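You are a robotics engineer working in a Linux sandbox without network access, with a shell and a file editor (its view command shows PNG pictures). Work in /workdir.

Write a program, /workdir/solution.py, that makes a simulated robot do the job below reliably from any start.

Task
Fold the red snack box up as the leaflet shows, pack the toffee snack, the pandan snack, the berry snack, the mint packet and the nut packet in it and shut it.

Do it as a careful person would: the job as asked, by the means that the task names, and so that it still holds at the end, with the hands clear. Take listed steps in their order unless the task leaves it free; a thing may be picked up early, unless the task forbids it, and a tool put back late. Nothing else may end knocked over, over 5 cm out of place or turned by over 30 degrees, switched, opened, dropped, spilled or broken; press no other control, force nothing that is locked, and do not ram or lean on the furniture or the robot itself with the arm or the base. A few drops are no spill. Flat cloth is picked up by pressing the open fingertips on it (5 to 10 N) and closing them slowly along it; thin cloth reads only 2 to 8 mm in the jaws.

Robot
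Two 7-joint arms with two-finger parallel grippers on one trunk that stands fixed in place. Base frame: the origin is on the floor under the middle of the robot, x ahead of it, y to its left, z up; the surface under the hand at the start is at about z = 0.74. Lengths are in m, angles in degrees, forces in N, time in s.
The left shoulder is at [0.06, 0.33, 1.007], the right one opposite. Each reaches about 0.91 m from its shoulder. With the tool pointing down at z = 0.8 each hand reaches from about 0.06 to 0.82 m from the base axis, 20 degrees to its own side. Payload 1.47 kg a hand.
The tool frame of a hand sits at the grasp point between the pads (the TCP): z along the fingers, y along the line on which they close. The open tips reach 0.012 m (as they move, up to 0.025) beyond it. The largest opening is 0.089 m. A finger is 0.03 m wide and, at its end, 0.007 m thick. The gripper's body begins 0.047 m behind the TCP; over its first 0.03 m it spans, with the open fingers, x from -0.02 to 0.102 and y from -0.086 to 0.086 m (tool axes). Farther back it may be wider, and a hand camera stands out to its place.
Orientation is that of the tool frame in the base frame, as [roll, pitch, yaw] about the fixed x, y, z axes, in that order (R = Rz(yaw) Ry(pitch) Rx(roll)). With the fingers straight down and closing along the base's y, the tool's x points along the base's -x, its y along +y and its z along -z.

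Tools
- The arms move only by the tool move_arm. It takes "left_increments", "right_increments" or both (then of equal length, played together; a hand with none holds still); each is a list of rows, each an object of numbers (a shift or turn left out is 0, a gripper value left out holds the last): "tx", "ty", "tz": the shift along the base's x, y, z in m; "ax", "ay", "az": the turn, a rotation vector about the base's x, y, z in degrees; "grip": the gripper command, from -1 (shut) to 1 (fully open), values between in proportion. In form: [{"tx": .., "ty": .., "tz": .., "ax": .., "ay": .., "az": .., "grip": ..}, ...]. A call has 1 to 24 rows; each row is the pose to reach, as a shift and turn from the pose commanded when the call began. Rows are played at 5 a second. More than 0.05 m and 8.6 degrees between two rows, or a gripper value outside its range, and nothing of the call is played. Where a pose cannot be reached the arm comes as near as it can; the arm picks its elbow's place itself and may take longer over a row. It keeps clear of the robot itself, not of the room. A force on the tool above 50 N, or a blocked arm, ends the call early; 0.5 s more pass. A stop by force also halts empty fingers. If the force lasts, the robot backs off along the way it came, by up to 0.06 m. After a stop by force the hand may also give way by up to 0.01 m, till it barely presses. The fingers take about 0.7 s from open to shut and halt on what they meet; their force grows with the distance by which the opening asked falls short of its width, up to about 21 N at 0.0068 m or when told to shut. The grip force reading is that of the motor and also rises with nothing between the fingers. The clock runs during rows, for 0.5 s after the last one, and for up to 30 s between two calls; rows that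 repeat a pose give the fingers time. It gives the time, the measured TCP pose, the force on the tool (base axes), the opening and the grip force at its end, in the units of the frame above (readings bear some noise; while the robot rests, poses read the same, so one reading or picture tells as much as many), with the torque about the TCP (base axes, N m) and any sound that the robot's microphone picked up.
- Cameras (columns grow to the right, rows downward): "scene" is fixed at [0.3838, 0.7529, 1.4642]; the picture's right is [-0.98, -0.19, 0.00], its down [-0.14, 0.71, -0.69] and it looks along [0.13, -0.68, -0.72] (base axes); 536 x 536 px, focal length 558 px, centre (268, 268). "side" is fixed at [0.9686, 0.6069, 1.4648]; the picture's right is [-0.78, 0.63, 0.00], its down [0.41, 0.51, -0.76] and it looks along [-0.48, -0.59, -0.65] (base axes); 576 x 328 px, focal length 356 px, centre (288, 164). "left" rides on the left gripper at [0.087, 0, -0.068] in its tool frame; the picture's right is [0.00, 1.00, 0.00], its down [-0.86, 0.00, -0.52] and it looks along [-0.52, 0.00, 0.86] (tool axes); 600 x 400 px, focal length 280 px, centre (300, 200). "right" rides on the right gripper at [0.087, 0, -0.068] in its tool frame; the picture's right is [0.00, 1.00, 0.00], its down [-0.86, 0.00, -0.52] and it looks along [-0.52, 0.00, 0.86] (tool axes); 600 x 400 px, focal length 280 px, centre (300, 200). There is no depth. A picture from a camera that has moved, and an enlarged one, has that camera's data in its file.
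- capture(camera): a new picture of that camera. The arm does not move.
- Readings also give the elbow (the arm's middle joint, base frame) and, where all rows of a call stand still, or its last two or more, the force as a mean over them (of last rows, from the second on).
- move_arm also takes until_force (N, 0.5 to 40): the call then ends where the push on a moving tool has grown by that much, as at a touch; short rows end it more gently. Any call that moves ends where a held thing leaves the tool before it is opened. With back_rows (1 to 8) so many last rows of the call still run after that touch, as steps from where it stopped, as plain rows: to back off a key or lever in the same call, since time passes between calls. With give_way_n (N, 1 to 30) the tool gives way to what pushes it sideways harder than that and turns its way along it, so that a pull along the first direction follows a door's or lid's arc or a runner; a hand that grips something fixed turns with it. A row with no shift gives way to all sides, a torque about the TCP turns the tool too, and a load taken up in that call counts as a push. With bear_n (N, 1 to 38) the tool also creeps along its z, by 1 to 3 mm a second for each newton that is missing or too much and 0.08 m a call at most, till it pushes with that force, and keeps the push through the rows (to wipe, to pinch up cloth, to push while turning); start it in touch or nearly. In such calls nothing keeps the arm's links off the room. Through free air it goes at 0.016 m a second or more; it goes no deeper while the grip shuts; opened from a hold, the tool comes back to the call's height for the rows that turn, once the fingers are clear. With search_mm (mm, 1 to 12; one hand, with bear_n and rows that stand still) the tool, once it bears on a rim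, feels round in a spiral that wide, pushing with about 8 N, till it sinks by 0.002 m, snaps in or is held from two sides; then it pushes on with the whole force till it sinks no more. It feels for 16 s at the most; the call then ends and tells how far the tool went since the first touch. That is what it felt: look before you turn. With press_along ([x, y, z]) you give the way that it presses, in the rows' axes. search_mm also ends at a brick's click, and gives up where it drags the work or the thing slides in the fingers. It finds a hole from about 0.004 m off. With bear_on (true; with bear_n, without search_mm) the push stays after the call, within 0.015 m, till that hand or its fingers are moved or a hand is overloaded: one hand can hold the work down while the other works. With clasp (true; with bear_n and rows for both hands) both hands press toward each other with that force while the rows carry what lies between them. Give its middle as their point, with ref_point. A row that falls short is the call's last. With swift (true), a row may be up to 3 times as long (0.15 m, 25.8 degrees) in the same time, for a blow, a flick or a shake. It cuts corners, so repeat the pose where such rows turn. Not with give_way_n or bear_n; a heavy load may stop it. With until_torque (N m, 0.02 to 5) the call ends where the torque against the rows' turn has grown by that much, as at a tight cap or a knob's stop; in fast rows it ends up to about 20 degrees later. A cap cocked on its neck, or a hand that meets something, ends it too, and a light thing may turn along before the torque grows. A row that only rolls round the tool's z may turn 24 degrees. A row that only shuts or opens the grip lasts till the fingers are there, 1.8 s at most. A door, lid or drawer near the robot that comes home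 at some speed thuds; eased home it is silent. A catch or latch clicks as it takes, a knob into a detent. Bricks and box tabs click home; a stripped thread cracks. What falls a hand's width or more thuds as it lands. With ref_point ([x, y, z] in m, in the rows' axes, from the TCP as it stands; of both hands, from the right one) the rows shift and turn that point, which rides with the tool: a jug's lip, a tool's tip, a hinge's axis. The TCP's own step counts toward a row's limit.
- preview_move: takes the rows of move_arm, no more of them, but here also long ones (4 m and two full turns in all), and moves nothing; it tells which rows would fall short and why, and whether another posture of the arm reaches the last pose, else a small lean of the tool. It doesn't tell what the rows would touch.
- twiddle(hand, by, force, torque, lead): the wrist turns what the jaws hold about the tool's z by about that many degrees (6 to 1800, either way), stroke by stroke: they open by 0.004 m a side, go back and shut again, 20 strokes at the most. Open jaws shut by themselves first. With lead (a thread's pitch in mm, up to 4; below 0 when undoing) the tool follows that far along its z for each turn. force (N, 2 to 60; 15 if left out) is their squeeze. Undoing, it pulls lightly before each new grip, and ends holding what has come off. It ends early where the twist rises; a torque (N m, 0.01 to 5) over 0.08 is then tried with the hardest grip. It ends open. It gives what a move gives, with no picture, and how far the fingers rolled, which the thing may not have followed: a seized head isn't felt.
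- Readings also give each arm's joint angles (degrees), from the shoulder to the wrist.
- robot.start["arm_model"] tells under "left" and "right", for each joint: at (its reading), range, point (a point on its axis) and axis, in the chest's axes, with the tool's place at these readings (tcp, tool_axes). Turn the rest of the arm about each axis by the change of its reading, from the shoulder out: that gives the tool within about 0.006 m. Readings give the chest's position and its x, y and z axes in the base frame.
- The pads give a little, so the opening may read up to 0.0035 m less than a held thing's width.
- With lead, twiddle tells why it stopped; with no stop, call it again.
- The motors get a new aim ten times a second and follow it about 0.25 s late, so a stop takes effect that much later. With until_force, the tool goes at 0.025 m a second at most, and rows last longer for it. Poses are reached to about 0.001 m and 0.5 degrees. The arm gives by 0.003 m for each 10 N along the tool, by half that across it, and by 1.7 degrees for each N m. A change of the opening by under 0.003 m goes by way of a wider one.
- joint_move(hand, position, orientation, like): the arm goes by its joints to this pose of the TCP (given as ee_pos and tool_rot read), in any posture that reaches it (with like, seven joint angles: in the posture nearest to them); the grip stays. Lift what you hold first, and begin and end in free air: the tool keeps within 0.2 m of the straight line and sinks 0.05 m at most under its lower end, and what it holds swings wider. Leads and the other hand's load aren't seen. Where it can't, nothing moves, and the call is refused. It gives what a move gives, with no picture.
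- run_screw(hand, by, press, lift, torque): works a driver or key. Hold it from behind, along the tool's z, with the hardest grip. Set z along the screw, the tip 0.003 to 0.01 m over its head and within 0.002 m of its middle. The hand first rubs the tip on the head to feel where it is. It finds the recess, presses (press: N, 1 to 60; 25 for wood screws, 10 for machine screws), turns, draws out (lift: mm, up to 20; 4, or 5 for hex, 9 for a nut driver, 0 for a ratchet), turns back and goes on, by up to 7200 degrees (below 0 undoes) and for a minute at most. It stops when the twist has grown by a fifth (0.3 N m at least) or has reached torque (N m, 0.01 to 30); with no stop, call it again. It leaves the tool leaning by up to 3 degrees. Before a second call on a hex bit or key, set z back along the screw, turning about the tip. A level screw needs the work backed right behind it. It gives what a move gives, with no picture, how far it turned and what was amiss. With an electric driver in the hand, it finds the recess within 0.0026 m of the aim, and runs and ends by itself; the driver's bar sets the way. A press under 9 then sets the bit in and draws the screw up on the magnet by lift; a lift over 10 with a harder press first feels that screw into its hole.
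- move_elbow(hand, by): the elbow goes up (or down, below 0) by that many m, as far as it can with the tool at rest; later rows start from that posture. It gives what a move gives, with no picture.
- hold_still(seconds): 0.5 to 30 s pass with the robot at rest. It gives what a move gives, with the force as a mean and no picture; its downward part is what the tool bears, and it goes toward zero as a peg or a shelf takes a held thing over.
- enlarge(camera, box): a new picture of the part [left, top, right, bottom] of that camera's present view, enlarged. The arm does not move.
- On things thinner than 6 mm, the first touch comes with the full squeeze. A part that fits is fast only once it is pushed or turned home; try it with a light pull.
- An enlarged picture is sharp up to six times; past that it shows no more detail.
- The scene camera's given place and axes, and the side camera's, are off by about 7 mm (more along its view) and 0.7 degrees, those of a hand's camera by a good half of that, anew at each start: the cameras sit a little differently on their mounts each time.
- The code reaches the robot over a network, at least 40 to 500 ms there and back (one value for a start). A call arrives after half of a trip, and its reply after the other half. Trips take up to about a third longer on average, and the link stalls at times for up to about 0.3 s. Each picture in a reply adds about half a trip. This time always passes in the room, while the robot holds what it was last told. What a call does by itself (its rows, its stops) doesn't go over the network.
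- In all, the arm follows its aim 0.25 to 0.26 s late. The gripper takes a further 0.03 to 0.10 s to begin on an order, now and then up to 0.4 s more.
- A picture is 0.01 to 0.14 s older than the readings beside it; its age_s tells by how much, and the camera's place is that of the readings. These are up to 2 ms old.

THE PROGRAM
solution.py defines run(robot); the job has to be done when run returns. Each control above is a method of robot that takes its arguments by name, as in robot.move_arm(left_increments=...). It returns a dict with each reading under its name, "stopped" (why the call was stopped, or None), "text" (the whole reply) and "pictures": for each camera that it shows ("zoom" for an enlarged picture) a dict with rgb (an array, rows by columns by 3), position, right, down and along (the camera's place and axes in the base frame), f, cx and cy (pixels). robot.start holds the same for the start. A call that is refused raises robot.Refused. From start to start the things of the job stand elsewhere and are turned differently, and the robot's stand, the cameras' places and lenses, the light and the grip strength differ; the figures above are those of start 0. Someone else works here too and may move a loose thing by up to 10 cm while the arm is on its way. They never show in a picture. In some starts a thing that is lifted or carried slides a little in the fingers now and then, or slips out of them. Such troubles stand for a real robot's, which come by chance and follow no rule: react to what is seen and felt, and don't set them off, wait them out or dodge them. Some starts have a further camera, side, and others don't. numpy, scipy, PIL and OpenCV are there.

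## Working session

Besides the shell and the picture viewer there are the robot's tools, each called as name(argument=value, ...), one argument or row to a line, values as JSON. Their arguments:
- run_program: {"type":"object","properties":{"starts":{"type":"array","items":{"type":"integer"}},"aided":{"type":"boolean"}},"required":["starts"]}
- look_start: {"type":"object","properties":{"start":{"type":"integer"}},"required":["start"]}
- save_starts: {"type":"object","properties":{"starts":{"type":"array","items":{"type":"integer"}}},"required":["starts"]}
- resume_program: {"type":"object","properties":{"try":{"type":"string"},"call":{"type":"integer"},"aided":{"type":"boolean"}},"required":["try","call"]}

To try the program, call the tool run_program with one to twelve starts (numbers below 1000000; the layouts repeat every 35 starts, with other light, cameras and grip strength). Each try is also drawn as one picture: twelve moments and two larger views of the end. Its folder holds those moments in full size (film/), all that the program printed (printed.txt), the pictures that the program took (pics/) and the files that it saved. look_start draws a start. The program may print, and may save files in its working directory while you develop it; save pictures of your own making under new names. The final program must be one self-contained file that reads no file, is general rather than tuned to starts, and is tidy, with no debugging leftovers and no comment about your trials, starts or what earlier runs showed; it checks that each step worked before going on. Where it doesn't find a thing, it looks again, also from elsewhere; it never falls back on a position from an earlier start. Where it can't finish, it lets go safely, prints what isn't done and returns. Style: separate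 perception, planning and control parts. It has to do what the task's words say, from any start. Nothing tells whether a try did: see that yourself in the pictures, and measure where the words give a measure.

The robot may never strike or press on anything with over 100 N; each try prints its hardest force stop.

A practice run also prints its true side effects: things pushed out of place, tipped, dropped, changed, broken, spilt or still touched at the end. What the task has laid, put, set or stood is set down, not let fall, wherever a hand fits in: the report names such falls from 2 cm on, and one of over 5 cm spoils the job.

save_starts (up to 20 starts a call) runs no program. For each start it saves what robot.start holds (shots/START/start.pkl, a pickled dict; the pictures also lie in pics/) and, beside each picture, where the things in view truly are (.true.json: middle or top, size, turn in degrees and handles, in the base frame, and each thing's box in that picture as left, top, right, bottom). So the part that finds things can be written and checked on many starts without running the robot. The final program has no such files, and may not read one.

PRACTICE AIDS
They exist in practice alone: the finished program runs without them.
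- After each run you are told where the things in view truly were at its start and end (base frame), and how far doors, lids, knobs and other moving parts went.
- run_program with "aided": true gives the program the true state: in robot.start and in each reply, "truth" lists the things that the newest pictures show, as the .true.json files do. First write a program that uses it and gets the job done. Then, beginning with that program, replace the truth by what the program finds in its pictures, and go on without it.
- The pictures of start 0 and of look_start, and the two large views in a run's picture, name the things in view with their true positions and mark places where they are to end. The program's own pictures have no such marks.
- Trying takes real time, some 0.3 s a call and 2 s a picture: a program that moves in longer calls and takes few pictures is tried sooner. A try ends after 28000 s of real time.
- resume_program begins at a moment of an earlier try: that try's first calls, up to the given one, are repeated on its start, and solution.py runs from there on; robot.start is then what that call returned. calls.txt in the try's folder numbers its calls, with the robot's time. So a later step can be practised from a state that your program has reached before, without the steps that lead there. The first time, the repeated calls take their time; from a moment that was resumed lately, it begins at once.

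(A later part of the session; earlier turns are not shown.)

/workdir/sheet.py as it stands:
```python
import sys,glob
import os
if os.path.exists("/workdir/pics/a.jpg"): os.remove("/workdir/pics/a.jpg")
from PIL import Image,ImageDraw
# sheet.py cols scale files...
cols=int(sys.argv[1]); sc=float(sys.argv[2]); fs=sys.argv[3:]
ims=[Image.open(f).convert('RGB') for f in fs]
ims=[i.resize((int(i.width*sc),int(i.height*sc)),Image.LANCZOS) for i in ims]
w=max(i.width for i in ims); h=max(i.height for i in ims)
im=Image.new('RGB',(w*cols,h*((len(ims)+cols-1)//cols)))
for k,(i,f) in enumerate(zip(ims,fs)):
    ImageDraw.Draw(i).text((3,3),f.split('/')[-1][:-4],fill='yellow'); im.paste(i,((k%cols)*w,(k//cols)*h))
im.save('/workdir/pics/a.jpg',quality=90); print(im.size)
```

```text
Done: fold the lid's far wing in.
Done: fold the lid's flap in.
Done: stand the tray on its base.
Done: pack the toffee snack.
Done: pack the pandan snack.
Done: pack the berry snack.
Done: pack the mint packet.
Done: pack the nut packet.
Done: shut the lid.
Done: leave the box wholly on the table.

start 358: the program ran to its end; ended at 821 s after 429 calls; force stops 0; side effects: none; picture: runs/074_start358/film.png
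truly, at the start (base frame, m): red snack box middle [0.608, -0.101, 0.741], turned 5.0 degrees; toffee snack middle [0.522, -0.314, 0.749], turned 103.0 degrees; red snack box inside top [0.608, -0.1, 0.743], turned 5.0 degrees; pandan snack middle [0.765, -0.356, 0.749], turned -98.0 degrees; berry snack middle [0.641, -0.389, 0.749], turned 149.0 degrees; mint packet middle [0.746, 0.432, 0.749], turned -143.0 degrees; nut packet middle [0.706, 0.267, 0.75], turned -153.0 degrees; red snack box left lid wing middle [0.484, 0.104, 0.741], turned to 0.0 degrees (shut 90.0, open 0.0); red snack box lid flap middle [0.583, 0.208, 0.741], turned to 0.0 degrees (shut 90.0, open 0.0); red snack box lid middle [0.591, 0.109, 0.741], turned to 0.0 degrees (shut 90.0, open 0.0); red snack box left front ear middle [0.499, -0.218, 0.741], turned to -0.0 degrees (shut 90.0, open 0.0); red snack box left back ear middle [0.482, -0.003, 0.741], turned to 0.0 degrees (shut 90.0, open 0.0); red snack box inner wall middle [0.621, -0.268, 0.741], turned to -0.0 degrees (shut 90.0, open 0.0); red snack box wall top middle [0.619, -0.239, 0.741], turned to -0.0 degrees (shut 90.0, open 0.0); red snack box back wall middle [0.599, 0.007, 0.741], turned to -0.0 degrees (shut 90.0, open 0.0); red snack box front wall middle [0.616, -0.209, 0.741], turned to -0.0 degrees (shut 90.0, open 0.0)
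truly, at the end (base frame, m): red snack box middle [0.582, -0.112, 0.741], turned 0.0 degrees; toffee snack middle [0.616, -0.102, 0.752], turned -89.0 degrees; red snack box inside top [0.582, -0.111, 0.743], turned 0.0 degrees; pandan snack middle [0.55, -0.108, 0.752], turned -90.0 degrees; berry snack middle [0.618, -0.101, 0.77], turned -90.0 degrees; mint packet middle [0.55, -0.129, 0.77], turned 90.0 degrees; nut packet middle [0.549, -0.08, 0.771], turned 90.0 degrees; red snack box wall top middle [0.583, -0.191, 0.795], turned to 79.3 degrees (shut 90.0, open 0.0); red snack box lid middle [0.582, -0.105, 0.795], turned to 92.2 degrees (shut 90.0, open 0.0); red snack box left front ear middle [0.52, -0.191, 0.768], turned to 89.6 degrees (shut 90.0, open 0.0); red snack box lid flap middle [0.583, -0.183, 0.773], turned to 87.5 degrees (shut 90.0, open 0.0); red snack box inner wall middle [0.583, -0.187, 0.77], turned to 99.8 degrees (shut 90.0, open 0.0); red snack box front wall middle [0.583, -0.194, 0.768], turned to 89.6 degrees (shut 90.0, open 0.0); red snack box left lid wing middle [0.496, -0.109, 0.774], turned to 92.8 degrees (shut 90.0, open 0.0); red snack box left side middle [0.49, -0.113, 0.768], turned to 89.6 degrees (shut 90.0, open 0.0); red snack box right front ear middle [0.645, -0.19, 0.768], turned to 89.6 degrees (shut 90.0, open 0.0)
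truly, parts that move: red snack box left lid wing turns from 90 (shut) to 0 (open) degrees: 0 at the start, 0 to 159.6 on the way, 92.8 at the end; red snack box lid flap turns from 90 (shut) to 0 (open) degrees: 0 at the start, 0 to 130.1 on the way, 87.5 at the end; red snack box lid turns from 90 (shut) to 0 (open) degrees: 0 at the start, -0.1 to 92.8 on the way, 92.2 at the end; red snack box left front ear turns from 90 (shut) to 0 (open) degrees: -0 at the start, -26.6 to 141.7 on the way, 89.6 at the end; red snack box left back ear turns from 90 (shut) to 0 (open) degrees: 0 at the start, -26.5 to 144.9 on the way, 89.5 at the end; red snack box inner wall turns from 90 (shut) to 0 (open) degrees: -0 at the start, -0 to 122.8 on the way, 99.8 at the end; red snack box wall top turns from 90 (shut) to 0 (open) degrees: -0 at the start, -0 to 81.6 on the way, 79.3 at the end; red snack box back wall turns from 90 (shut) to 0 (open) degrees: -0 at the start, -0.1 to 90.4 on the way, 87.6 at the end
Done: find the things.
Done: bring the blank to the table's edge.
Done: fold the near side up.
Done: fold the far side up.
Done: fold the front ears in.
Done: fold the back ears in.
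Done: fold and lock the front wall.
Done: fold the back wall up.
Done: fold the lid's near wing in.
Done: fold the lid's far wing in.
Done: fold the lid's flap in.
Done: stand the tray on its base.
Done: pack the toffee snack.
Done: pack the pandan snack.
Done: pack the berry snack.
Done: pack the mint packet.
Done: pack the nut packet.
Done: shut the lid.
Done: leave the box wholly on the table.

start 359: the program ran to its end; ended at 855 s after 467 calls; force stops 1, the hardest at 50 N; side effects: none; picture: runs/074_start359/film.png
truly, at the start (base frame, m): red snack box middle [0.527, -0.016, 0.741], turned 12.0 degrees; toffee snack middle [0.435, -0.295, 0.749], turned 105.0 degrees; red snack box inside top [0.526, -0.015, 0.743], turned 12.0 degrees; pandan snack middle [0.52, -0.296, 0.749], turned 99.0 degrees; berry snack middle [0.642, -0.282, 0.749], turned 7.0 degrees; mint packet middle [0.509, 0.445, 0.749], turned -160.0 degrees; nut packet middle [0.674, 0.316, 0.75], turned 68.0 degrees; red snack box left lid wing middle [0.376, 0.17, 0.741], turned to 0.0 degrees (shut 90.0, open 0.0); red snack box lid middle [0.481, 0.19, 0.741], turned to 0.0 degrees (shut 90.0, open 0.0); red snack box back wall middle [0.504, 0.089, 0.741], turned to -0.0 degrees (shut 90.0, open 0.0); red snack box lid flap middle [0.46, 0.286, 0.741], turned to 0.0 degrees (shut 90.0, open 0.0); red snack box left back ear middle [0.388, 0.063, 0.741], turned to 0.0 degrees (shut 90.0, open 0.0); red snack box right lid wing middle [0.586, 0.216, 0.741], turned to 0.0 degrees (shut 90.0, open 0.0); red snack box right back ear middle [0.619, 0.114, 0.741], turned to 0.0 degrees (shut 90.0, open 0.0); red snack box left front ear middle [0.435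, -0.147, 0.741], turned to -0.0 degrees (shut 90.0, open 0.0); red snack box left side middle [0.411, -0.042, 0.741], turned to 0.0 degrees (shut 90.0, open 0.0)
truly, at the end (base frame, m): red snack box middle [0.479, -0.038, 0.741], turned 1.0 degrees; toffee snack middle [0.511, -0.029, 0.752], turned -88.0 degrees; red snack box inside top [0.479, -0.036, 0.743], turned 1.0 degrees; pandan snack middle [0.444, -0.03, 0.752], turned -89.0 degrees; berry snack middle [0.513, -0.03, 0.77], turned 92.0 degrees; mint packet middle [0.447, -0.053, 0.77], turned 91.0 degrees; nut packet middle [0.446, -0.008, 0.771], turned -89.0 degrees; red snack box wall top middle [0.481, -0.116, 0.795], turned to 78.3 degrees (shut 90.0, open 0.0); red snack box lid middle [0.479, -0.031, 0.792], turned to 94.1 degrees (shut 90.0, open 0.0); red snack box inner wall middle [0.481, -0.113, 0.77], turned to 100.8 degrees (shut 90.0, open 0.0); red snack box front wall middle [0.481, -0.12, 0.768], turned to 89.6 degrees (shut 90.0, open 0.0); red snack box lid flap middle [0.481, -0.108, 0.767], turned to 85.7 degrees (shut 90.0, open 0.0); red snack box left front ear middle [0.419, -0.118, 0.768], turned to 89.6 degrees (shut 90.0, open 0.0); red snack box right front ear middle [0.543, -0.115, 0.768], turned to 89.6 degrees (shut 90.0, open 0.0); red snack box left lid wing middle [0.393, -0.036, 0.771], turned to 92.8 degrees (shut 90.0, open 0.0); red snack box right lid wing middle [0.564, -0.032, 0.772], turned to 95.7 degrees (shut 90.0, open 0.0)
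truly, parts that move: red snack box left lid wing turns from 90 (shut) to 0 (open) degrees: 0 at the start, 0 to 159.5 on the way, 92.8 at the end; red snack box lid turns from 90 (shut) to 0 (open) degrees: 0 at the start, -0.1 to 94.1 on the way, 94.1 at the end; red snack box back wall turns from 90 (shut) to 0 (open) degrees: -0 at the start, -0.1 to 90.5 on the way, 87.7 at the end; red snack box lid flap turns from 90 (shut) to 0 (open) degrees: 0 at the start, 0 to 127.9 on the way, 85.7 at the end; red snack box left back ear turns from 90 (shut) to 0 (open) degrees: 0 at the start, -22.9 to 148.6 on the way, 84.2 at the end; red snack box right lid wing turns from 90 (shut) to 0 (open) degrees: 0 at the start, 0 to 164.4 on the way, 95.7 at the end; red snack box right back ear turns from 90 (shut) to 0 (open) degrees: 0 at the start, -27.9 to 143.6 on the way, 84.2 at the end; red snack box left front ear turns from 90 (shut) to 0 (open) degrees: -0 at the start, -23 to 137.9 on the way, 89.6 at the end
Done: find the things.
Done: bring the blank to the table's edge.
Done: fold the near side up.
Done: fold the far side up.
Done: fold the front ears in.
Done: fold the back ears in.
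Done: fold and lock the front wall.
Done: fold the back wall up.
Done: fold the lid's near wing in.
Done: fold the lid's far wing in.
Done: fold the lid's flap in.
Done: stand the tray on its base.
Done: pack the toffee snack.
Setback: a move was stopped: stopped in row 21 (right hand): the held thing left the tool; the commanded pose is now the measured one.
Done: pack the pandan snack.
Done: pack the berry snack.
Done: pack the mint packet.
Done: pack the nut packet.
Done: shut the lid.
Done: leave the box wholly on the table.

start 360: the program ran to its end; ended at 771 s after 419 calls; force stops 1, the hardest at 50 N; side effects: none; picture: runs/074_start360/film.png
truly, at the start (base frame, m): red snack box middle [0.556, 0.189, 0.741], turned 176.0 degrees; toffee snack middle [0.657, -0.401, 0.749], turned -41.0 degrees; red snack box inside top [0.556, 0.187, 0.743], turned 176.0 degrees; pandan snack middle [0.765, -0.232, 0.749], turned -178.0 degrees; berry snack middle [0.56, -0.247, 0.749], turned -145.0 degrees; mint packet middle [0.581, 0.447, 0.749], turned 30.0 degrees; nut packet middle [0.489, 0.46, 0.75], turned 53.0 degrees; red snack box right front ear middle [0.446, 0.304, 0.741], turned to -0.0 degrees (shut 90.0, open 0.0); red snack box right side middle [0.438, 0.197, 0.741], turned to 0.0 degrees (shut 90.0, open 0.0); red snack box lid flap middle [0.535, -0.12, 0.741], turned to 0.0 degrees (shut 90.0, open 0.0); red snack box front wall middle [0.563, 0.297, 0.741], turned to -0.0 degrees (shut 90.0, open 0.0); red snack box right lid wing middle [0.434, -0.018, 0.741], turned to 0.0 degrees (shut 90.0, open 0.0); red snack box wall top middle [0.565, 0.327, 0.741], turned to -0.0 degrees (shut 90.0, open 0.0);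 red snack box inner wall middle [0.567, 0.356, 0.741], turned to -0.0 degrees (shut 90.0, open 0.0); red snack box lid middle [0.542, -0.022, 0.741], turned to 0.0 degrees (shut 90.0, open 0.0); red snack box right back ear middle [0.431, 0.089, 0.741], turned to 0.0 degrees (shut 90.0, open 0.0)
truly, at the end (base frame, m): red snack box middle [0.481, 0.149, 0.741], turned 179.0 degrees; toffee snack middle [0.515, 0.142, 0.752], turned 89.0 degrees; red snack box inside top [0.481, 0.147, 0.743], turned 179.0 degrees; pandan snack middle [0.448, 0.143, 0.752], turned -91.0 degrees; berry snack middle [0.516, 0.141, 0.77], turned -91.0 degrees; mint packet middle [0.447, 0.163, 0.77], turned -91.0 degrees; nut packet middle [0.447, 0.12, 0.771], turned -91.0 degrees; red snack box wall top middle [0.482, 0.227, 0.795], turned to 81.5 degrees (shut 90.0, open 0.0); red snack box lid middle [0.481, 0.144, 0.791], turned to 92.8 degrees (shut 90.0, open 0.0); red snack box inner wall middle [0.482, 0.224, 0.769], turned to 97.7 degrees (shut 90.0, open 0.0); red snack box front wall middle [0.482, 0.231, 0.768], turned to 89.5 degrees (shut 90.0, open 0.0); red snack box lid flap middle [0.482, 0.22, 0.766], turned to 87.3 degrees (shut 90.0, open 0.0); red snack box right front ear middle [0.42, 0.228, 0.768], turned to 89.6 degrees (shut 90.0, open 0.0); red snack box left front ear middle [0.544, 0.226, 0.768], turned to 89.6 degrees (shut 90.0, open 0.0); red snack box left lid wing middle [0.566, 0.145, 0.771], turned to 95.7 degrees (shut 90.0, open 0.0); red snack box right lid wing middle [0.395, 0.147, 0.771], turned to 93.2 degrees (shut 90.0, open 0.0)
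truly, parts that move: red snack box right front ear turns from 90 (shut) to 0 (open) degrees: -0 at the start, -27.9 to 137.1 on the way, 89.6 at the end; red snack box right side turns from 90 (shut) to 0 (open) degrees: 0 at the start, 0 to 146.9 on the way, 89.5 at the end; red snack box lid flap turns from 90 (shut) to 0 (open) degrees: 0 at the start, 0 to 127.5 on the way, 87.3 at the end; red snack box front wall turns from 90 (shut) to 0 (open) degrees: -0 at the start, -0 to 93.5 on the way, 89.5 at the end; red snack box right lid wing turns from 90 (shut) to 0 (open) degrees: 0 at the start, 0 to 160.2 on the way, 93.2 at the end; red snack box wall top turns from 90 (shut) to 0 (open) degrees: -0 at the start, -0 to 82 on the way, 81.5 at the end; red snack box inner wall turns from 90 (shut) to 0 (open) degrees: -0 at the start, -0 to 123.8 on the way, 97.7 at the end; red snack box lid turns from 90 (shut) to 0 (open) degrees: 0 at the start, -0.1 to 92.8 on the way, 92.8 at the end
Done: find the things.
Done: bring the blank to the table's edge.
Done: fold the near side up.
Done: fold the far side up.
Done: fold the front ears in.
Done: fold the back ears in.
Done: fold and lock the front wall.
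Done: fold the back wall up.
Done: fold the lid's near wing in.
Done: fold the lid's far wing in.
Done: fold the lid's flap in.
Done: stand the tray on its base.
Done: pack the toffee snack.
Done: pack the pandan snack.
Done: pack the berry snack.
Setback: a move was stopped: stopped in row 11 (left hand): the held thing left the tool; the commanded pose is now the measured one.
Done: pack the mint packet.
Done: pack the nut packet.
Done: shut the lid.
Done: leave the box wholly on the table.

start 361: the program ran to its end; ended at 964 s after 423 calls; force stops 0; side effects: none; picture: runs/074_start361/film.png
truly, at the start (base frame, m): red snack box middle [0.6, -0.017, 0.741], turned 0.0 degrees; toffee snack middle [0.804, -0.218, 0.749], turned -97.0 degrees; red snack box inside top [0.6, -0.015, 0.743], turned 0.0 degrees; pandan snack middle [0.576, -0.397, 0.749], turned 79.0 degrees; berry snack middle [0.72, -0.388, 0.749], turned 123.0 degrees; mint packet middle [0.752, 0.499, 0.749], turned -25.0 degrees; nut packet middle [0.703, 0.354, 0.75], turned -66.0 degrees; red snack box left front ear middle [0.483, -0.125, 0.741], turned to -0.0 degrees (shut 90.0, open 0.0); red snack box left lid wing middle [0.491, 0.197, 0.741], turned to 0.0 degrees (shut 90.0, open 0.0); red snack box inner wall middle [0.602, -0.184, 0.741], turned to -0.0 degrees (shut 90.0, open 0.0); red snack box wall top middle [0.601, -0.155, 0.741], turned to -0.0 degrees (shut 90.0, open 0.0); red snack box left back ear middle [0.481, 0.09, 0.741], turned to 0.0 degrees (shut 90.0, open 0.0); red snack box front wall middle [0.601, -0.125, 0.741], turned to -0.0 degrees (shut 90.0, open 0.0); red snack box lid middle [0.598, 0.195, 0.741], turned to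 0.0 degrees (shut 90.0, open 0.0); red snack box left side middle [0.482, -0.018, 0.741], turned to -0.0 degrees (shut 90.0, open 0.0); red snack box back wall middle [0.599, 0.092, 0.741], turned to -0.0 degrees (shut 90.0, open 0.0)
truly, at the end (base frame, m): red snack box middle [0.585, -0.073, 0.741], turned -1.0 degrees; toffee snack middle [0.617, -0.065, 0.752], turned -91.0 degrees; red snack box inside top [0.585, -0.072, 0.743], turned -1.0 degrees; pandan snack middle [0.55, -0.064, 0.752], turned 89.0 degrees; berry snack middle [0.617, -0.067, 0.77], turned -90.0 degrees; mint packet middle [0.552, -0.087, 0.77], turned -91.0 degrees; nut packet middle [0.551, -0.04, 0.771], turned -90.0 degrees; red snack box wall top middle [0.583, -0.152, 0.795], turned to 81.0 degrees (shut 90.0, open 0.0); red snack box lid middle [0.585, -0.066, 0.795], turned to 92.1 degrees (shut 90.0, open 0.0); red snack box left front ear middle [0.521, -0.151, 0.768], turned to 89.6 degrees (shut 90.0, open 0.0); red snack box lid flap middle [0.583, -0.144, 0.773], turned to 87.6 degrees (shut 90.0, open 0.0); red snack box inner wall middle [0.583, -0.148, 0.769], turned to 98.2 degrees (shut 90.0, open 0.0); red snack box front wall middle [0.583, -0.155, 0.768], turned to 89.5 degrees (shut 90.0, open 0.0); red snack box left lid wing middle [0.499, -0.069, 0.774], turned to 93.4 degrees (shut 90.0, open 0.0); red snack box left side middle [0.493, -0.072, 0.768], turned to 89.5 degrees (shut 90.0, open 0.0); red snack box right front ear middle [0.646, -0.153, 0.768], turned to 89.6 degrees (shut 90.0, open 0.0)
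truly, parts that move: red snack box left front ear turns from 90 (shut) to 0 (open) degrees: -0 at the start, -27.9 to 138.8 on the way, 89.6 at the end; red snack box left lid wing turns from 90 (shut) to 0 (open) degrees: 0 at the start, 0 to 159.7 on the way, 93.4 at the end; red snack box inner wall turns from 90 (shut) to 0 (open) degrees: -0 at the start, -0 to 123.7 on the way, 98.2 at the end; red snack box wall top turns from 90 (shut) to 0 (open) degrees: -0 at the start, -0 to 82.3 on the way, 81 at the end; red snack box left back ear turns from 90 (shut) to 0 (open) degrees: 0 at the start, -27.9 to 148.1 on the way, 89.5 at the end; red snack box front wall turns from 90 (shut) to 0 (open) degrees: -0 at the start, -0 to 93.1 on the way, 89.5 at the end; red snack box lid turns from 90 (shut) to 0 (open) degrees: 0 at the start, -0.1 to 92.1 on the way, 92.1 at the end; red snack box left side turns from 90 (shut) to 0 (open) degrees: -0 at the start, -0 to 146.6 on the way, 89.5 at the end
Done: find the things.
Done: bring the blank to the table's edge.
Done: fold the near side up.
Done: fold the far side up.
Done: fold the front ears in.
Done: fold the back ears in.
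Done: fold and lock the front wall.
Done: fold the back wall up.
Done: fold the lid's near wing in.
Done: fold the lid's far wing in.
Done: fold the lid's flap in.
Done: stand the tray on its base.
Done: pack the toffee snack.
Done: pack the pandan snack.
Done: pack the berry snack.
Done: pack the mint packet.
Done: pack the nut packet.
Done: shut the lid.
Done: leave the box wholly on the table.

start 362: the program ran to its end; ended at 965 s after 435 calls; force stops 0; side effects: none; picture: runs/074_start362/film.png
truly, at the start (base frame, m): red snack box middle [0.658, -0.124, 0.741], turned 8.0 degrees; toffee snack middle [0.691, -0.422, 0.749], turned -176.0 degrees; red snack box inside top [0.658, -0.122, 0.743], turned 8.0 degrees; pandan snack middle [0.874, -0.281, 0.749], turned 142.0 degrees; berry snack middle [0.582, -0.4, 0.749], turned 60.0 degrees; mint packet middle [0.575, 0.357, 0.749], turned 13.0 degrees; nut packet middle [0.678, 0.355, 0.75], turned -14.0 degrees; red snack box left lid wing middle [0.524, 0.075, 0.741], turned to 0.0 degrees (shut 90.0, open 0.0); red snack box lid flap middle [0.618, 0.183, 0.741], turned to 0.0 degrees (shut 90.0, open 0.0); red snack box left back ear middle [0.527, -0.033, 0.741], turned to 0.0 degrees (shut 90.0, open 0.0); red snack box lid middle [0.631, 0.086, 0.741], turned to 0.0 degrees (shut 90.0, open 0.0); red snack box left front ear middle [0.556, -0.246, 0.741], turned to -0.0 degrees (shut 90.0, open 0.0); red snack box back wall middle [0.644, -0.016, 0.741], turned to -0.0 degrees (shut 90.0, open 0.0); red snack box left side middle [0.541, -0.139, 0.741], turned to 0.0 degrees (shut 90.0, open 0.0); red snack box right lid wing middle [0.737, 0.103, 0.741], turned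 to 0.0 degrees (shut 90.0, open 0.0); red snack box front wall middle [0.673, -0.231, 0.741], turned to -0.0 degrees (shut 90.0, open 0.0)
truly, at the end (base frame, m): red snack box middle [0.634, -0.14, 0.741], turned 2.0 degrees; toffee snack middle [0.669, -0.129, 0.752], turned -87.0 degrees; red snack box inside top [0.634, -0.138, 0.743], turned 2.0 degrees; pandan snack middle [0.6, -0.13, 0.752], turned -87.0 degrees; berry snack middle [0.669, -0.127, 0.77], turned 94.0 degrees; mint packet middle [0.601, -0.156, 0.77], turned -87.0 degrees; nut packet middle [0.598, -0.11, 0.771], turned -87.0 degrees; red snack box wall top middle [0.637, -0.218, 0.795], turned to 80.2 degrees (shut 90.0, open 0.0); red snack box left front ear middle [0.575, -0.221, 0.768], turned to 89.6 degrees (shut 90.0, open 0.0); red snack box lid middle [0.633, -0.133, 0.792], turned to 94.3 degrees (shut 90.0, open 0.0); red snack box inner wall middle [0.637, -0.214, 0.77], turned to 98.9 degrees (shut 90.0, open 0.0); red snack box front wall middle [0.637, -0.222, 0.768], turned to 89.6 degrees (shut 90.0, open 0.0); red snack box lid flap middle [0.637, -0.21, 0.767], turned to 85.6 degrees (shut 90.0, open 0.0); red snack box left lid wing middle [0.548, -0.139, 0.771], turned to 93.6 degrees (shut 90.0, open 0.0); red snack box left side middle [0.542, -0.144, 0.768], turned to 89.7 degrees (shut 90.0, open 0.0); red snack box right front ear middle [0.699, -0.215, 0.768], turned to 89.6 degrees (shut 90.0, open 0.0)
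truly, parts that move: red snack box left lid wing turns from 90 (shut) to 0 (open) degrees: 0 at the start, 0 to 160.2 on the way, 93.6 at the end; red snack box lid flap turns from 90 (shut) to 0 (open) degrees: 0 at the start, 0 to 130.7 on the way, 85.6 at the end; red snack box left back ear turns from 90 (shut) to 0 (open) degrees: 0 at the start, -26.2 to 144.7 on the way, 89.5 at the end; red snack box lid turns from 90 (shut) to 0 (open) degrees: 0 at the start, -0.3 to 94.3 on the way, 94.3 at the end; red snack box left front ear turns from 90 (shut) to 0 (open) degrees: -0 at the start, -26.3 to 142.4 on the way, 89.6 at the end; red snack box back wall turns from 90 (shut) to 0 (open) degrees: -0 at the start, -0.1 to 90.5 on the way, 87.8 at the end; red snack box left side turns from 90 (shut) to 0 (open) degrees: 0 at the start, 0 to 145.8 on the way, 89.7 at the end; red snack box right lid wing turns from 90 (shut) to 0 (open) degrees: 0 at the start, 0 to 164.1 on the way, 95.8 at the end
Done: find the things.
Setback: the berry snack has slipped from the fingers.
Done: bring the blank to the table's edge.
Done: fold the near side up.
Done: fold the far side up.
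Done: fold the front ears in.
Done: fold the back ears in.
Done: fold and lock the front wall.
Setback: the left hand finds nothing to press on.
Done: fold the back wall up.
Done: fold the lid's near wing in.
Done: fold the lid's far wing in.
Done: fold the lid's flap in.
Done: stand the tray on its base.
Done: pack the toffee snack.
Done: pack the pandan snack.
Done: pack the berry snack.
Done: pack the mint packet.
Done: pack the nut packet.
Done: shut the lid.
Done: leave the box wholly on the table.

start 363: the program ran to its end; ended at 925 s after 426 calls; force stops 0; side effects: none; picture: runs/074_start363/film.png
truly, at the start (base frame, m): red snack box middle [0.636, 0.115, 0.741], turned -26.0 degrees; toffee snack middle [0.514, -0.183, 0.749], turned 92.0 degrees; red snack box inside top [0.637, 0.116, 0.743], turned -26.0 degrees; pandan snack middle [0.695, -0.314, 0.749], turned 5.0 degrees; berry snack middle [0.733, -0.163, 0.749], turned 3.0 degrees; mint packet middle [0.649, 0.554, 0.749], turned -35.0 degrees; nut packet middle [0.483, 0.485, 0.75], turned -103.0 degrees; red snack box inner wall middle [0.563, -0.036, 0.741], turned to -0.0 degrees (shut 90.0, open 0.0); red snack box left side middle [0.53, 0.166, 0.741], turned to 0.0 degrees (shut 90.0, open 0.0); red snack box left back ear middle [0.577, 0.263, 0.741], turned to 0.0 degrees (shut 90.0, open 0.0); red snack box wall top middle [0.576, -0.01, 0.741], turned to -0.0 degrees (shut 90.0, open 0.0); red snack box left front ear middle [0.483, 0.07, 0.741], turned to -0.0 degrees (shut 90.0, open 0.0); red snack box front wall middle [0.589, 0.017, 0.741], turned to -0.0 degrees (shut 90.0, open 0.0); red snack box left lid wing middle [0.633, 0.355,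 0.741], turned to 0.0 degrees (shut 90.0, open 0.0); red snack box back wall middle [0.683, 0.212, 0.741], turned to -0.0 degrees (shut 90.0, open 0.0); red snack box right front ear middle [0.696, -0.033, 0.741], turned to -0.0 degrees (shut 90.0, open 0.0)
truly, at the end (base frame, m): red snack box middle [0.538, -0.017, 0.741], turned -2.0 degrees; toffee snack middle [0.573, -0.008, 0.752], turned 88.0 degrees; pandan snack middle [0.506, -0.007, 0.752], turned 88.0 degrees; berry snack middle [0.574, -0.009, 0.77], turned 88.0 degrees; nut packet middle [0.508, 0.018, 0.771], turned 88.0 degrees; red snack box wall top middle [0.535, -0.095, 0.795], turned to 81.8 degrees (shut 90.0, open 0.0); red snack box left front ear middle [0.473, -0.093, 0.768], turned to 89.6 degrees (shut 90.0, open 0.0); red snack box lid middle [0.539, -0.01, 0.793], turned to 93.5 degrees (shut 90.0, open 0.0); red snack box inner wall middle [0.536, -0.092, 0.769], turned to 97.4 degrees (shut 90.0, open 0.0); red snack box lid flap middle [0.536, -0.087, 0.769], turned to 86.3 degrees (shut 90.0, open 0.0); red snack box front wall middle [0.535, -0.099, 0.768], turned to 89.5 degrees (shut 90.0, open 0.0); red snack box left lid wing middle [0.453, -0.01, 0.772], turned to 93.6 degrees (shut 90.0, open 0.0); red snack box left side middle [0.447, -0.014, 0.768], turned to 89.7 degrees (shut 90.0, open 0.0); red snack box right front ear middle [0.598, -0.098, 0.768], turned to 89.6 degrees (shut 90.0, open 0.0); red snack box left back ear middle [0.479, 0.064, 0.768], turned to 89.5 degrees (shut 90.0, open 0.0); red snack box back wall middle [0.542, 0.066, 0.768], turned to 87.7 degrees (shut 90.0, open 0.0)
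truly, parts that move: red snack box inner wall turns from 90 (shut) to 0 (open) degrees: -0 at the start, -0 to 123.3 on the way, 97.4 at the end; red snack box left side turns from 90 (shut) to 0 (open) degrees: 0 at the start, 0 to 148.3 on the way, 89.7 at the end; red snack box left back ear turns from 90 (shut) to 0 (open) degrees: 0 at the start, -33.5 to 144.6 on the way, 89.5 at the end; red snack box wall top turns from 90 (shut) to 0 (open) degrees: -0 at the start, -0 to 82.7 on the way, 81.8 at the end; red snack box left front ear turns from 90 (shut) to 0 (open) degrees: -0 at the start, -33.5 to 140.9 on the way, 89.6 at the end; red snack box front wall turns from 90 (shut) to 0 (open) degrees: -0 at the start, -0 to 92.6 on the way, 89.5 at the end; red snack box left lid wing turns from 90 (shut) to 0 (open) degrees: 0 at the start, 0 to 160 on the way, 93.6 at the end; red snack box back wall turns from 90 (shut) to 0 (open) degrees: -0 at the start, -0.1 to 89.6 on the way, 87.7 at the end
Done: find the things.
Done: bring the blank to the table's edge.
Done: fold the near side up.
Done: fold the far side up.
Done: fold the front ears in.
Done: fold the back ears in.
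Done: fold and lock the front wall.
Done: fold the back wall up.
Done: fold the lid's near wing in.
Done: fold the lid's far wing in.
Done: fold the lid's flap in.
Done: stand the tray on its base.
Done: pack the toffee snack.
Done: pack the pandan snack.
Done: pack the berry snack.
Done: pack the mint packet.
Done: pack the nut packet.
Done: shut the lid.
Done: leave the box wholly on the table.

start 365: the program ran to its end; ended at 832 s after 435 calls; force stops 1, the hardest at 50 N; side effects: none; picture: runs/074_start365/film.png
truly, at the start (base frame, m): red snack box middle [0.624, 0.059, 0.741], turned 4.0 degrees; toffee snack middle [0.556, -0.233, 0.749], turned -136.0 degrees; red snack box inside top [0.624, 0.061, 0.743], turned 4.0 degrees; pandan snack middle [0.529, -0.359, 0.749], turned -149.0 degrees; berry snack middle [0.767, -0.29, 0.749], turned -48.0 degrees; mint packet middle [0.471, 0.376, 0.749], turned -80.0 degrees; nut packet middle [0.792, 0.469, 0.75], turned -11.0 degrees; red snack box left back ear middle [0.498, 0.158, 0.741], turned to 0.0 degrees (shut 90.0, open 0.0); red snack box left lid wing middle [0.501, 0.265, 0.741], turned to 0.0 degrees (shut 90.0, open 0.0); red snack box left side middle [0.506, 0.05, 0.741], turned to 0.0 degrees (shut 90.0, open 0.0); red snack box back wall middle [0.616, 0.167, 0.741], turned to -0.0 degrees (shut 90.0, open 0.0); red snack box lid middle [0.608, 0.27, 0.741], turned to 0.0 degrees (shut 90.0, open 0.0); red snack box left front ear middle [0.514, -0.057, 0.741], turned to -0.0 degrees (shut 90.0, open 0.0); red snack box lid flap middle [0.601, 0.368, 0.741], turned to 0.0 degrees (shut 90.0, open 0.0); red snack box inner wall middle [0.636, -0.108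, 0.741], turned to -0.0 degrees (shut 90.0, open 0.0); red snack box right lid wing middle [0.715, 0.281, 0.741], turned to 0.0 degrees (shut 90.0, open 0.0)
truly, at the end (base frame, m): red snack box middle [0.532, -0.084, 0.741], turned 0.0 degrees; toffee snack middle [0.566, -0.076, 0.752], turned -90.0 degrees; red snack box inside top [0.532, -0.083, 0.743], turned 0.0 degrees; pandan snack middle [0.5, -0.076, 0.752], turned -90.0 degrees; berry snack middle [0.567, -0.075, 0.77], turned 90.0 degrees; mint packet middle [0.499, -0.101, 0.77], turned -90.0 degrees; nut packet middle [0.498, -0.053, 0.771], turned -90.0 degrees; red snack box wall top middle [0.532, -0.163, 0.795], turned to 76.4 degrees (shut 90.0, open 0.0); red snack box left front ear middle [0.47, -0.163, 0.768], turned to 89.6 degrees (shut 90.0, open 0.0); red snack box lid middle [0.532, -0.077, 0.793], turned to 93.6 degrees (shut 90.0, open 0.0); red snack box inner wall middle [0.532, -0.159, 0.77], turned to 102.6 degrees (shut 90.0, open 0.0); red snack box lid flap middle [0.532, -0.155, 0.769], turned to 86.3 degrees (shut 90.0, open 0.0); red snack box front wall middle [0.532, -0.166, 0.768], turned to 89.6 degrees (shut 90.0, open 0.0); red snack box left lid wing middle [0.446, -0.08, 0.772], turned to 92.9 degrees (shut 90.0, open 0.0); red snack box left side middle [0.441, -0.084, 0.768], turned to 89.6 degrees (shut 90.0, open 0.0); red snack box right front ear middle [0.594, -0.163, 0.768], turned to 89.6 degrees (shut 90.0, open 0.0)
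truly, parts that move: red snack box left back ear turns from 90 (shut) to 0 (open) degrees: 0 at the start, -27.9 to 145 on the way, 89.5 at the end; red snack box left lid wing turns from 90 (shut) to 0 (open) degrees: 0 at the start, 0 to 160 on the way, 92.9 at the end; red snack box left side turns from 90 (shut) to 0 (open) degrees: 0 at the start, 0 to 147 on the way, 89.6 at the end; red snack box back wall turns from 90 (shut) to 0 (open) degrees: -0 at the start, -0.1 to 89.3 on the way, 87.7 at the end; red snack box lid turns from 90 (shut) to 0 (open) degrees: 0 at the start, -0.1 to 93.8 on the way, 93.6 at the end; red snack box left front ear turns from 90 (shut) to 0 (open) degrees: -0 at the start, -27.9 to 141.6 on the way, 89.6 at the end; red snack box lid flap turns from 90 (shut) to 0 (open) degrees: 0 at the start, 0 to 127.7 on the way, 86.3 at the end; red snack box inner wall turns from 90 (shut) to 0 (open) degrees: -0 at the start, -0 to 123.4 on the way, 102.6 at the end
Done: find the things.
Done: bring the blank to the table's edge.
Done: fold the near side up.
Done: fold the far side up.
Done: fold the front ears in.
Done: fold the back ears in.
Done: fold and lock the front wall.
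Done: fold the back wall up.
Done: fold the lid's near wing in.
Done: fold the lid's far wing in.
Done: fold the lid's flap in.
Done: stand the tray on its base.
Done: pack the toffee snack.
Done: pack the pandan snack.
Done: pack the berry snack.
Done: pack the mint packet.
Done: pack the nut packet.
Done: shut the lid.
Done: leave the box wholly on the table.
```

```bash
cd /workdir; ls runs/074_start363/pics/*.png | tail -13 | xargs -n1 basename | tr '\n' ' '; echo; ls runs/074_start362/pics/*.png | xargs -n1 basename | sed 's/.png//' | sed -n 40,75p | tr '\n' ' '; sed -n '/def tip_tray/,/def stand_up/p' solution.py; sed -n '/^def tipping/,/^def /p' solution.py | head -40
```

```text
406_left.png 409_left.png 417_left.png 418_scene.png 422_left.png 423_right.png 424_scene.png 452_left.png 453_right.png 454_scene.png 462_left.png 463_right.png 464_scene.png 
168_right 169_scene 174_right 175_scene 221_left 222_right 223_scene 235_left 236_right 237_scene 242_right 243_scene 256_left 257_right 258_scene 264_right 265_scene 279_left 280_right 281_scene 286_left 287_scene 305_left 306_right 307_scene 312_left 313_scene 330_left 331_right 332_scene 340_left 341_right 342_scene 345_right 348_right 351_right     def tip_tray(self):
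        """Fold the back wall's crease by holding that wall down and tipping the tray up against it."""
        arms, hand, holder = self.arms, self.box.front_hand, self.box.lid_hand
        self._hold(holder, Pose.at(self.box.place(0, 107, 6.7), self.box.heading(1, 0), self.box.way(0, 1) * 35), 22,
                   tray_crease(self.box).finger(0.175, CLEAR, 8))
        crease, first = tray_crease(self.box), self.box.folds["back wall"]
        path = tipping_path(crease, [first, first + 1, first + 2.5, *steps(first + 2.5, 86, 3)], 0.006)
        arms.glide({hand: [path[0].shifted(crease.out * 0.014)]}, within=0.002)
        arms.move({hand: path[:1]}, 0.002)
        arms.move({hand: path})
        arms.wait(5)
        arms.move({hand: tipping_path(crease, [86, *steps(86, 38, 6)], 0.006) + tipping_path(crease, [42], -0.03)})
        arms.glide({hand: [arms.aim[hand].raised_to(TABLE + 0.2)]})
        arms.unpress(holder, 0.005)
        arms.glide({holder: [arms.aim[holder].shifted(self.box.way(0, 0.1, 0.1))]})

    def stand_up(self):
def tipping_path(crease, angles, push):
    """A fingertip on the front wall, turning the tray about the back wall's crease."""
    path = []
    for angle in angles:
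        radius = crease.length - push + np.interp(angle, [0, 40], [0, 0.003])
        path.append(crease.finger(radius * cos(angle) - 0.025 * sin(angle), radius * sin(angle) + 0.025 * cos(angle),
                                  np.interp(angle, [0, 40], [8, 0])))
    return path


def rearing_lid_path(box, rest):
```

```bash
cd /workdir && R=runs/074_start362/pics; python sheet.py 4 0.55 runs/074_start363/pics/417_left.png $R/221_left.png $R/222_right.png $R/223_scene.png $R/235_left.png $R/236_right.png $R/237_scene.png $R/242_right.png; grep -n capture runs/074_start362/calls.txt | awk '{print $1,$2}' | cut -d: -f2 | sed -n 36,56p | tr '\n' ';'
```

```text
(1320, 588)
138 311.2;139 311.9;144 323.0;145 323.8;187 403.9;188 404.7;189 405.3;200 431.6;201 432.3;202 433.0;207 445.8;208 446.5;220 480.9;221 481.6;222 482.2;228 500.4;229 501.0;242 539.5;243 540.3;244 541.0;249 554.3;
```

View /workdir/pics/a.jpg

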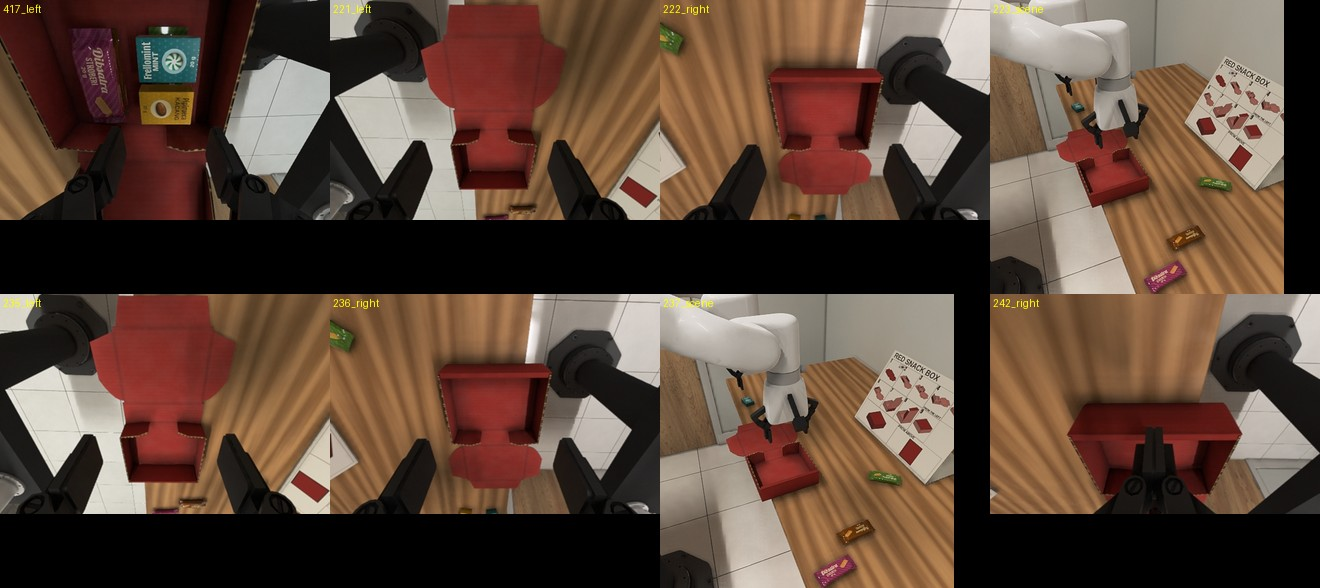

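run_program(
  starts=[402,403,407,408,409,410,411,412,413,414,415,416],
)

```text
start 402: the program ran to its end; ended at 758 s after 433 calls; force stops 0; side effects: none; picture: runs/075_start402/film.png
truly, at the start (base frame, m): red snack box middle [0.518, -0.028, 0.741], turned 22.0 degrees; toffee snack middle [0.413, -0.392, 0.749], turned 89.0 degrees; red snack box inside top [0.517, -0.026, 0.743], turned 22.0 degrees; pandan snack middle [0.535, -0.305, 0.749], turned -23.0 degrees; berry snack middle [0.681, -0.325, 0.749], turned -176.0 degrees; mint packet middle [0.464, 0.409, 0.749], turned -105.0 degrees; nut packet middle [0.617, 0.252, 0.75], turned -58.0 degrees; red snack box lid middle [0.439, 0.168, 0.741], turned to 0.0 degrees (shut 90.0, open 0.0); red snack box back wall middle [0.477, 0.073, 0.741], turned to -0.0 degrees (shut 90.0, open 0.0); red snack box left lid wing middle [0.338, 0.131, 0.741], turned to 0.0 degrees (shut 90.0, open 0.0); red snack box right lid wing middle [0.538, 0.211, 0.741], turned to 0.0 degrees (shut 90.0, open 0.0); red snack box lid flap middle [0.403, 0.26, 0.741], turned to 0.0 degrees (shut 90.0, open 0.0); red snack box left back ear middle [0.368, 0.028, 0.741], turned to 0.0 degrees (shut 90.0, open 0.0); red snack box left front ear middle [0.448, -0.172, 0.741], turned to -0.0 degrees (shut 90.0, open 0.0); red snack box right back ear middle [0.587, 0.116, 0.741], turned to 0.0 degrees (shut 90.0, open 0.0); red snack box left side middle [0.408, -0.072, 0.741], turned to 0.0 degrees (shut 90.0, open 0.0)
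truly, at the end (base frame, m): red snack box middle [0.425, -0.026, 0.741], turned 1.0 degrees; toffee snack middle [0.46, -0.013, 0.752], turned -89.0 degrees; red snack box inside top [0.425, -0.024, 0.743], turned 1.0 degrees; pandan snack middle [0.393, -0.021, 0.752], turned 91.0 degrees; berry snack middle [0.461, -0.017, 0.77], turned -89.0 degrees; mint packet middle [0.392, -0.042, 0.77], turned 91.0 degrees; nut packet middle [0.392, 0.005, 0.771], turned -89.0 degrees; red snack box wall top middle [0.425, -0.105, 0.795], turned to 81.7 degrees (shut 90.0, open 0.0); red snack box lid middle [0.424, -0.019, 0.793], turned to 93.6 degrees (shut 90.0, open 0.0); red snack box inner wall middle [0.425, -0.101, 0.769], turned to 97.5 degrees (shut 90.0, open 0.0); red snack box lid flap middle [0.425, -0.096, 0.769], turned to 86.3 degrees (shut 90.0, open 0.0); red snack box front wall middle [0.425, -0.108, 0.768], turned to 89.5 degrees (shut 90.0, open 0.0); red snack box right front ear middle [0.488, -0.104, 0.768], turned to 89.6 degrees (shut 90.0, open 0.0); red snack box left front ear middle [0.363, -0.105, 0.768], turned to 89.6 degrees (shut 90.0, open 0.0); red snack box right lid wing middle [0.51, -0.021, 0.772], turned to 95.0 degrees (shut 90.0, open 0.0); red snack box left lid wing middle [0.338, -0.023, 0.772], turned to 92.6 degrees (shut 90.0, open 0.0)
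truly, parts that move: red snack box lid turns from 90 (shut) to 0 (open) degrees: 0 at the start, -0.3 to 93.6 on the way, 93.6 at the end; red snack box back wall turns from 90 (shut) to 0 (open) degrees: -0 at the start, -0.2 to 89.1 on the way, 87.7 at the end; red snack box left lid wing turns from 90 (shut) to 0 (open) degrees: 0 at the start, 0 to 159.8 on the way, 92.6 at the end; red snack box right lid wing turns from 90 (shut) to 0 (open) degrees: 0 at the start, 0 to 164 on the way, 95 at the end; red snack box lid flap turns from 90 (shut) to 0 (open) degrees: 0 at the start, 0 to 126.7 on the way, 86.3 at the end; red snack box left back ear turns from 90 (shut) to 0 (open) degrees: 0 at the start, -49 to 146.8 on the way, 84.4 at the end; red snack box left front ear turns from 90 (shut) to 0 (open) degrees: -0 at the start, -49 to 139.5 on the way, 89.6 at the end; red snack box right back ear turns from 90 (shut) to 0 (open) degrees: 0 at the start, -29.9 to 147.6 on the way, 84.4 at the end
Done: find the things.
Done: bring the blank to the table's edge.
Done: fold the near side up.
Done: fold the far side up.
Done: fold the front ears in.
Done: fold the back ears in.
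Done: fold and lock the front wall.
Done: fold the back wall up.
Done: fold the lid's near wing in.
Done: fold the lid's far wing in.
Done: fold the lid's flap in.
Done: stand the tray on its base.
Done: pack the toffee snack.
Done: pack the pandan snack.
Done: pack the berry snack.
Done: pack the mint packet.
Done: pack the nut packet.
Done: shut the lid.
Done: leave the box wholly on the table.

start 403: the program ran to its end; ended at 857 s after 427 calls; force stops 2, the hardest at 50 N; side effects: none; picture: runs/075_start403/film.png
truly, at the start (base frame, m): red snack box middle [0.543, 0.016, 0.741], turned 34.0 degrees; toffee snack middle [0.417, -0.401, 0.749], turned -115.0 degrees; red snack box inside top [0.543, 0.017, 0.743], turned 34.0 degrees; pandan snack middle [0.542, -0.365, 0.749], turned 70.0 degrees; berry snack middle [0.671, -0.277, 0.749], turned -126.0 degrees; mint packet middle [0.515, 0.397, 0.749], turned 89.0 degrees; nut packet middle [0.626, 0.336, 0.75], turned -59.0 degrees; red snack box left front ear middle [0.506, -0.139, 0.741], turned to -0.0 degrees (shut 90.0, open 0.0); red snack box left side middle [0.445, -0.05, 0.741], turned to 0.0 degrees (shut 90.0, open 0.0); red snack box lid middle [0.425, 0.191, 0.741], turned to -0.0 degrees (shut 90.0, open 0.0); red snack box back wall middle [0.483, 0.106, 0.741], turned to -0.0 degrees (shut 90.0, open 0.0); red snack box left lid wing middle [0.334, 0.134, 0.741], turned to 0.0 degrees (shut 90.0, open 0.0); red snack box front wall middle [0.604, -0.074, 0.741], turned to -0.0 degrees (shut 90.0, open 0.0); red snack box lid flap middle [0.37, 0.273, 0.741], turned to 0.0 degrees (shut 90.0, open 0.0); red snack box wall top middle [0.621, -0.099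, 0.741], turned to -0.0 degrees (shut 90.0, open 0.0); red snack box right lid wing middle [0.513, 0.254, 0.741], turned to 0.0 degrees (shut 90.0, open 0.0)
truly, at the end (base frame, m): red snack box middle [0.48, -0.043, 0.741], turned 1.0 degrees; toffee snack middle [0.518, -0.033, 0.752], turned -89.0 degrees; red snack box inside top [0.48, -0.041, 0.743], turned 1.0 degrees; pandan snack middle [0.447, -0.035, 0.752], turned 91.0 degrees; berry snack middle [0.515, -0.034, 0.77], turned -89.0 degrees; mint packet middle [0.448, -0.06, 0.77], turned -89.0 degrees; nut packet middle [0.447, -0.009, 0.771], turned -89.0 degrees; red snack box wall top middle [0.481, -0.121, 0.795], turned to 79.8 degrees (shut 90.0, open 0.0); red snack box lid middle [0.48, -0.036, 0.794], turned to 93.0 degrees (shut 90.0, open 0.0); red snack box lid flap middle [0.481, -0.113, 0.771], turned to 86.8 degrees (shut 90.0, open 0.0); red snack box inner wall middle [0.481, -0.117, 0.77], turned to 99.3 degrees (shut 90.0, open 0.0); red snack box front wall middle [0.481, -0.124, 0.768], turned to 89.6 degrees (shut 90.0, open 0.0); red snack box right front ear middle [0.544, -0.12, 0.768], turned to 89.6 degrees (shut 90.0, open 0.0); red snack box left front ear middle [0.419, -0.122, 0.768], turned to 89.6 degrees (shut 90.0, open 0.0); red snack box right lid wing middle [0.564, -0.037, 0.773], turned to 96.3 degrees (shut 90.0, open 0.0); red snack box left lid wing middle [0.393, -0.04, 0.773], turned to 91.8 degrees (shut 90.0, open 0.0)
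truly, parts that move: red snack box left front ear turns from 90 (shut) to 0 (open) degrees: -0 at the start, -20.3 to 137.7 on the way, 89.6 at the end; red snack box left side turns from 90 (shut) to 0 (open) degrees: 0 at the start, 0 to 143.6 on the way, 88.7 at the end; red snack box lid turns from 90 (shut) to 0 (open) degrees: -0 at the start, -0.2 to 93 on the way, 93 at the end; red snack box back wall turns from 90 (shut) to 0 (open) degrees: -0 at the start, -0.1 to 90 on the way, 87.7 at the end; red snack box left lid wing turns from 90 (shut) to 0 (open) degrees: 0 at the start, 0 to 157.8 on the way, 91.8 at the end; red snack box front wall turns from 90 (shut) to 0 (open) degrees: -0 at the start, -0 to 93.5 on the way, 89.6 at the end; red snack box lid flap turns from 90 (shut) to 0 (open) degrees: 0 at the start, 0 to 128.5 on the way, 86.8 at the end; red snack box wall top turns from 90 (shut) to 0 (open) degrees: -0 at the start, -0 to 81.5 on the way, 79.8 at the end
Done: find the things.
Done: bring the blank to the table's edge.
Done: fold the near side up.
Done: fold the far side up.
Done: fold the front ears in.
Done: fold the back ears in.
Done: fold and lock the front wall.
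Done: fold the back wall up.
Done: fold the lid's near wing in.
Done: fold the lid's far wing in.
Done: fold the lid's flap in.
Done: stand the tray on its base.
Done: pack the toffee snack.
Done: pack the pandan snack.
Done: pack the berry snack.
Done: pack the mint packet.
Done: pack the nut packet.
Done: shut the lid.
Done: leave the box wholly on the table.

start 407: the program ran to its end; ended at 783 s after 443 calls; force stops 0; side effects: none; picture: runs/075_start407/film.png
truly, at the start (base frame, m): red snack box middle [0.58, -0.018, 0.741], turned 30.0 degrees; toffee snack middle [0.573, -0.297, 0.749], turned 110.0 degrees; red snack box inside top [0.579, -0.017, 0.743], turned 30.0 degrees; pandan snack middle [0.539, -0.457, 0.749], turned -47.0 degrees; berry snack middle [0.781, -0.306, 0.749], turned -54.0 degrees; mint packet middle [0.47, 0.434, 0.749], turned -170.0 degrees; nut packet middle [0.685, 0.249, 0.75], turned -87.0 degrees; red snack box lid middle [0.475, 0.165, 0.741], turned to -0.0 degrees (shut 90.0, open 0.0); red snack box left lid wing middle [0.38, 0.115, 0.741], turned to 0.0 degrees (shut 90.0, open 0.0); red snack box back wall middle [0.526, 0.076, 0.741], turned to -0.0 degrees (shut 90.0, open 0.0); red snack box left back ear middle [0.424, 0.017, 0.741], turned to 0.0 degrees (shut 90.0, open 0.0); red snack box lid flap middle [0.427, 0.251, 0.741], turned to 0.0 degrees (shut 90.0, open 0.0); red snack box right lid wing middle [0.567, 0.221, 0.741], turned to 0.0 degrees (shut 90.0, open 0.0); red snack box right back ear middle [0.629, 0.134, 0.741], turned to 0.0 degrees (shut 90.0, open 0.0); red snack box left side middle [0.477, -0.077, 0.741], turned to 0.0 degrees (shut 90.0, open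 0.0); red snack box left front ear middle [0.531, -0.17, 0.741], turned to -0.0 degrees (shut 90.0, open 0.0)
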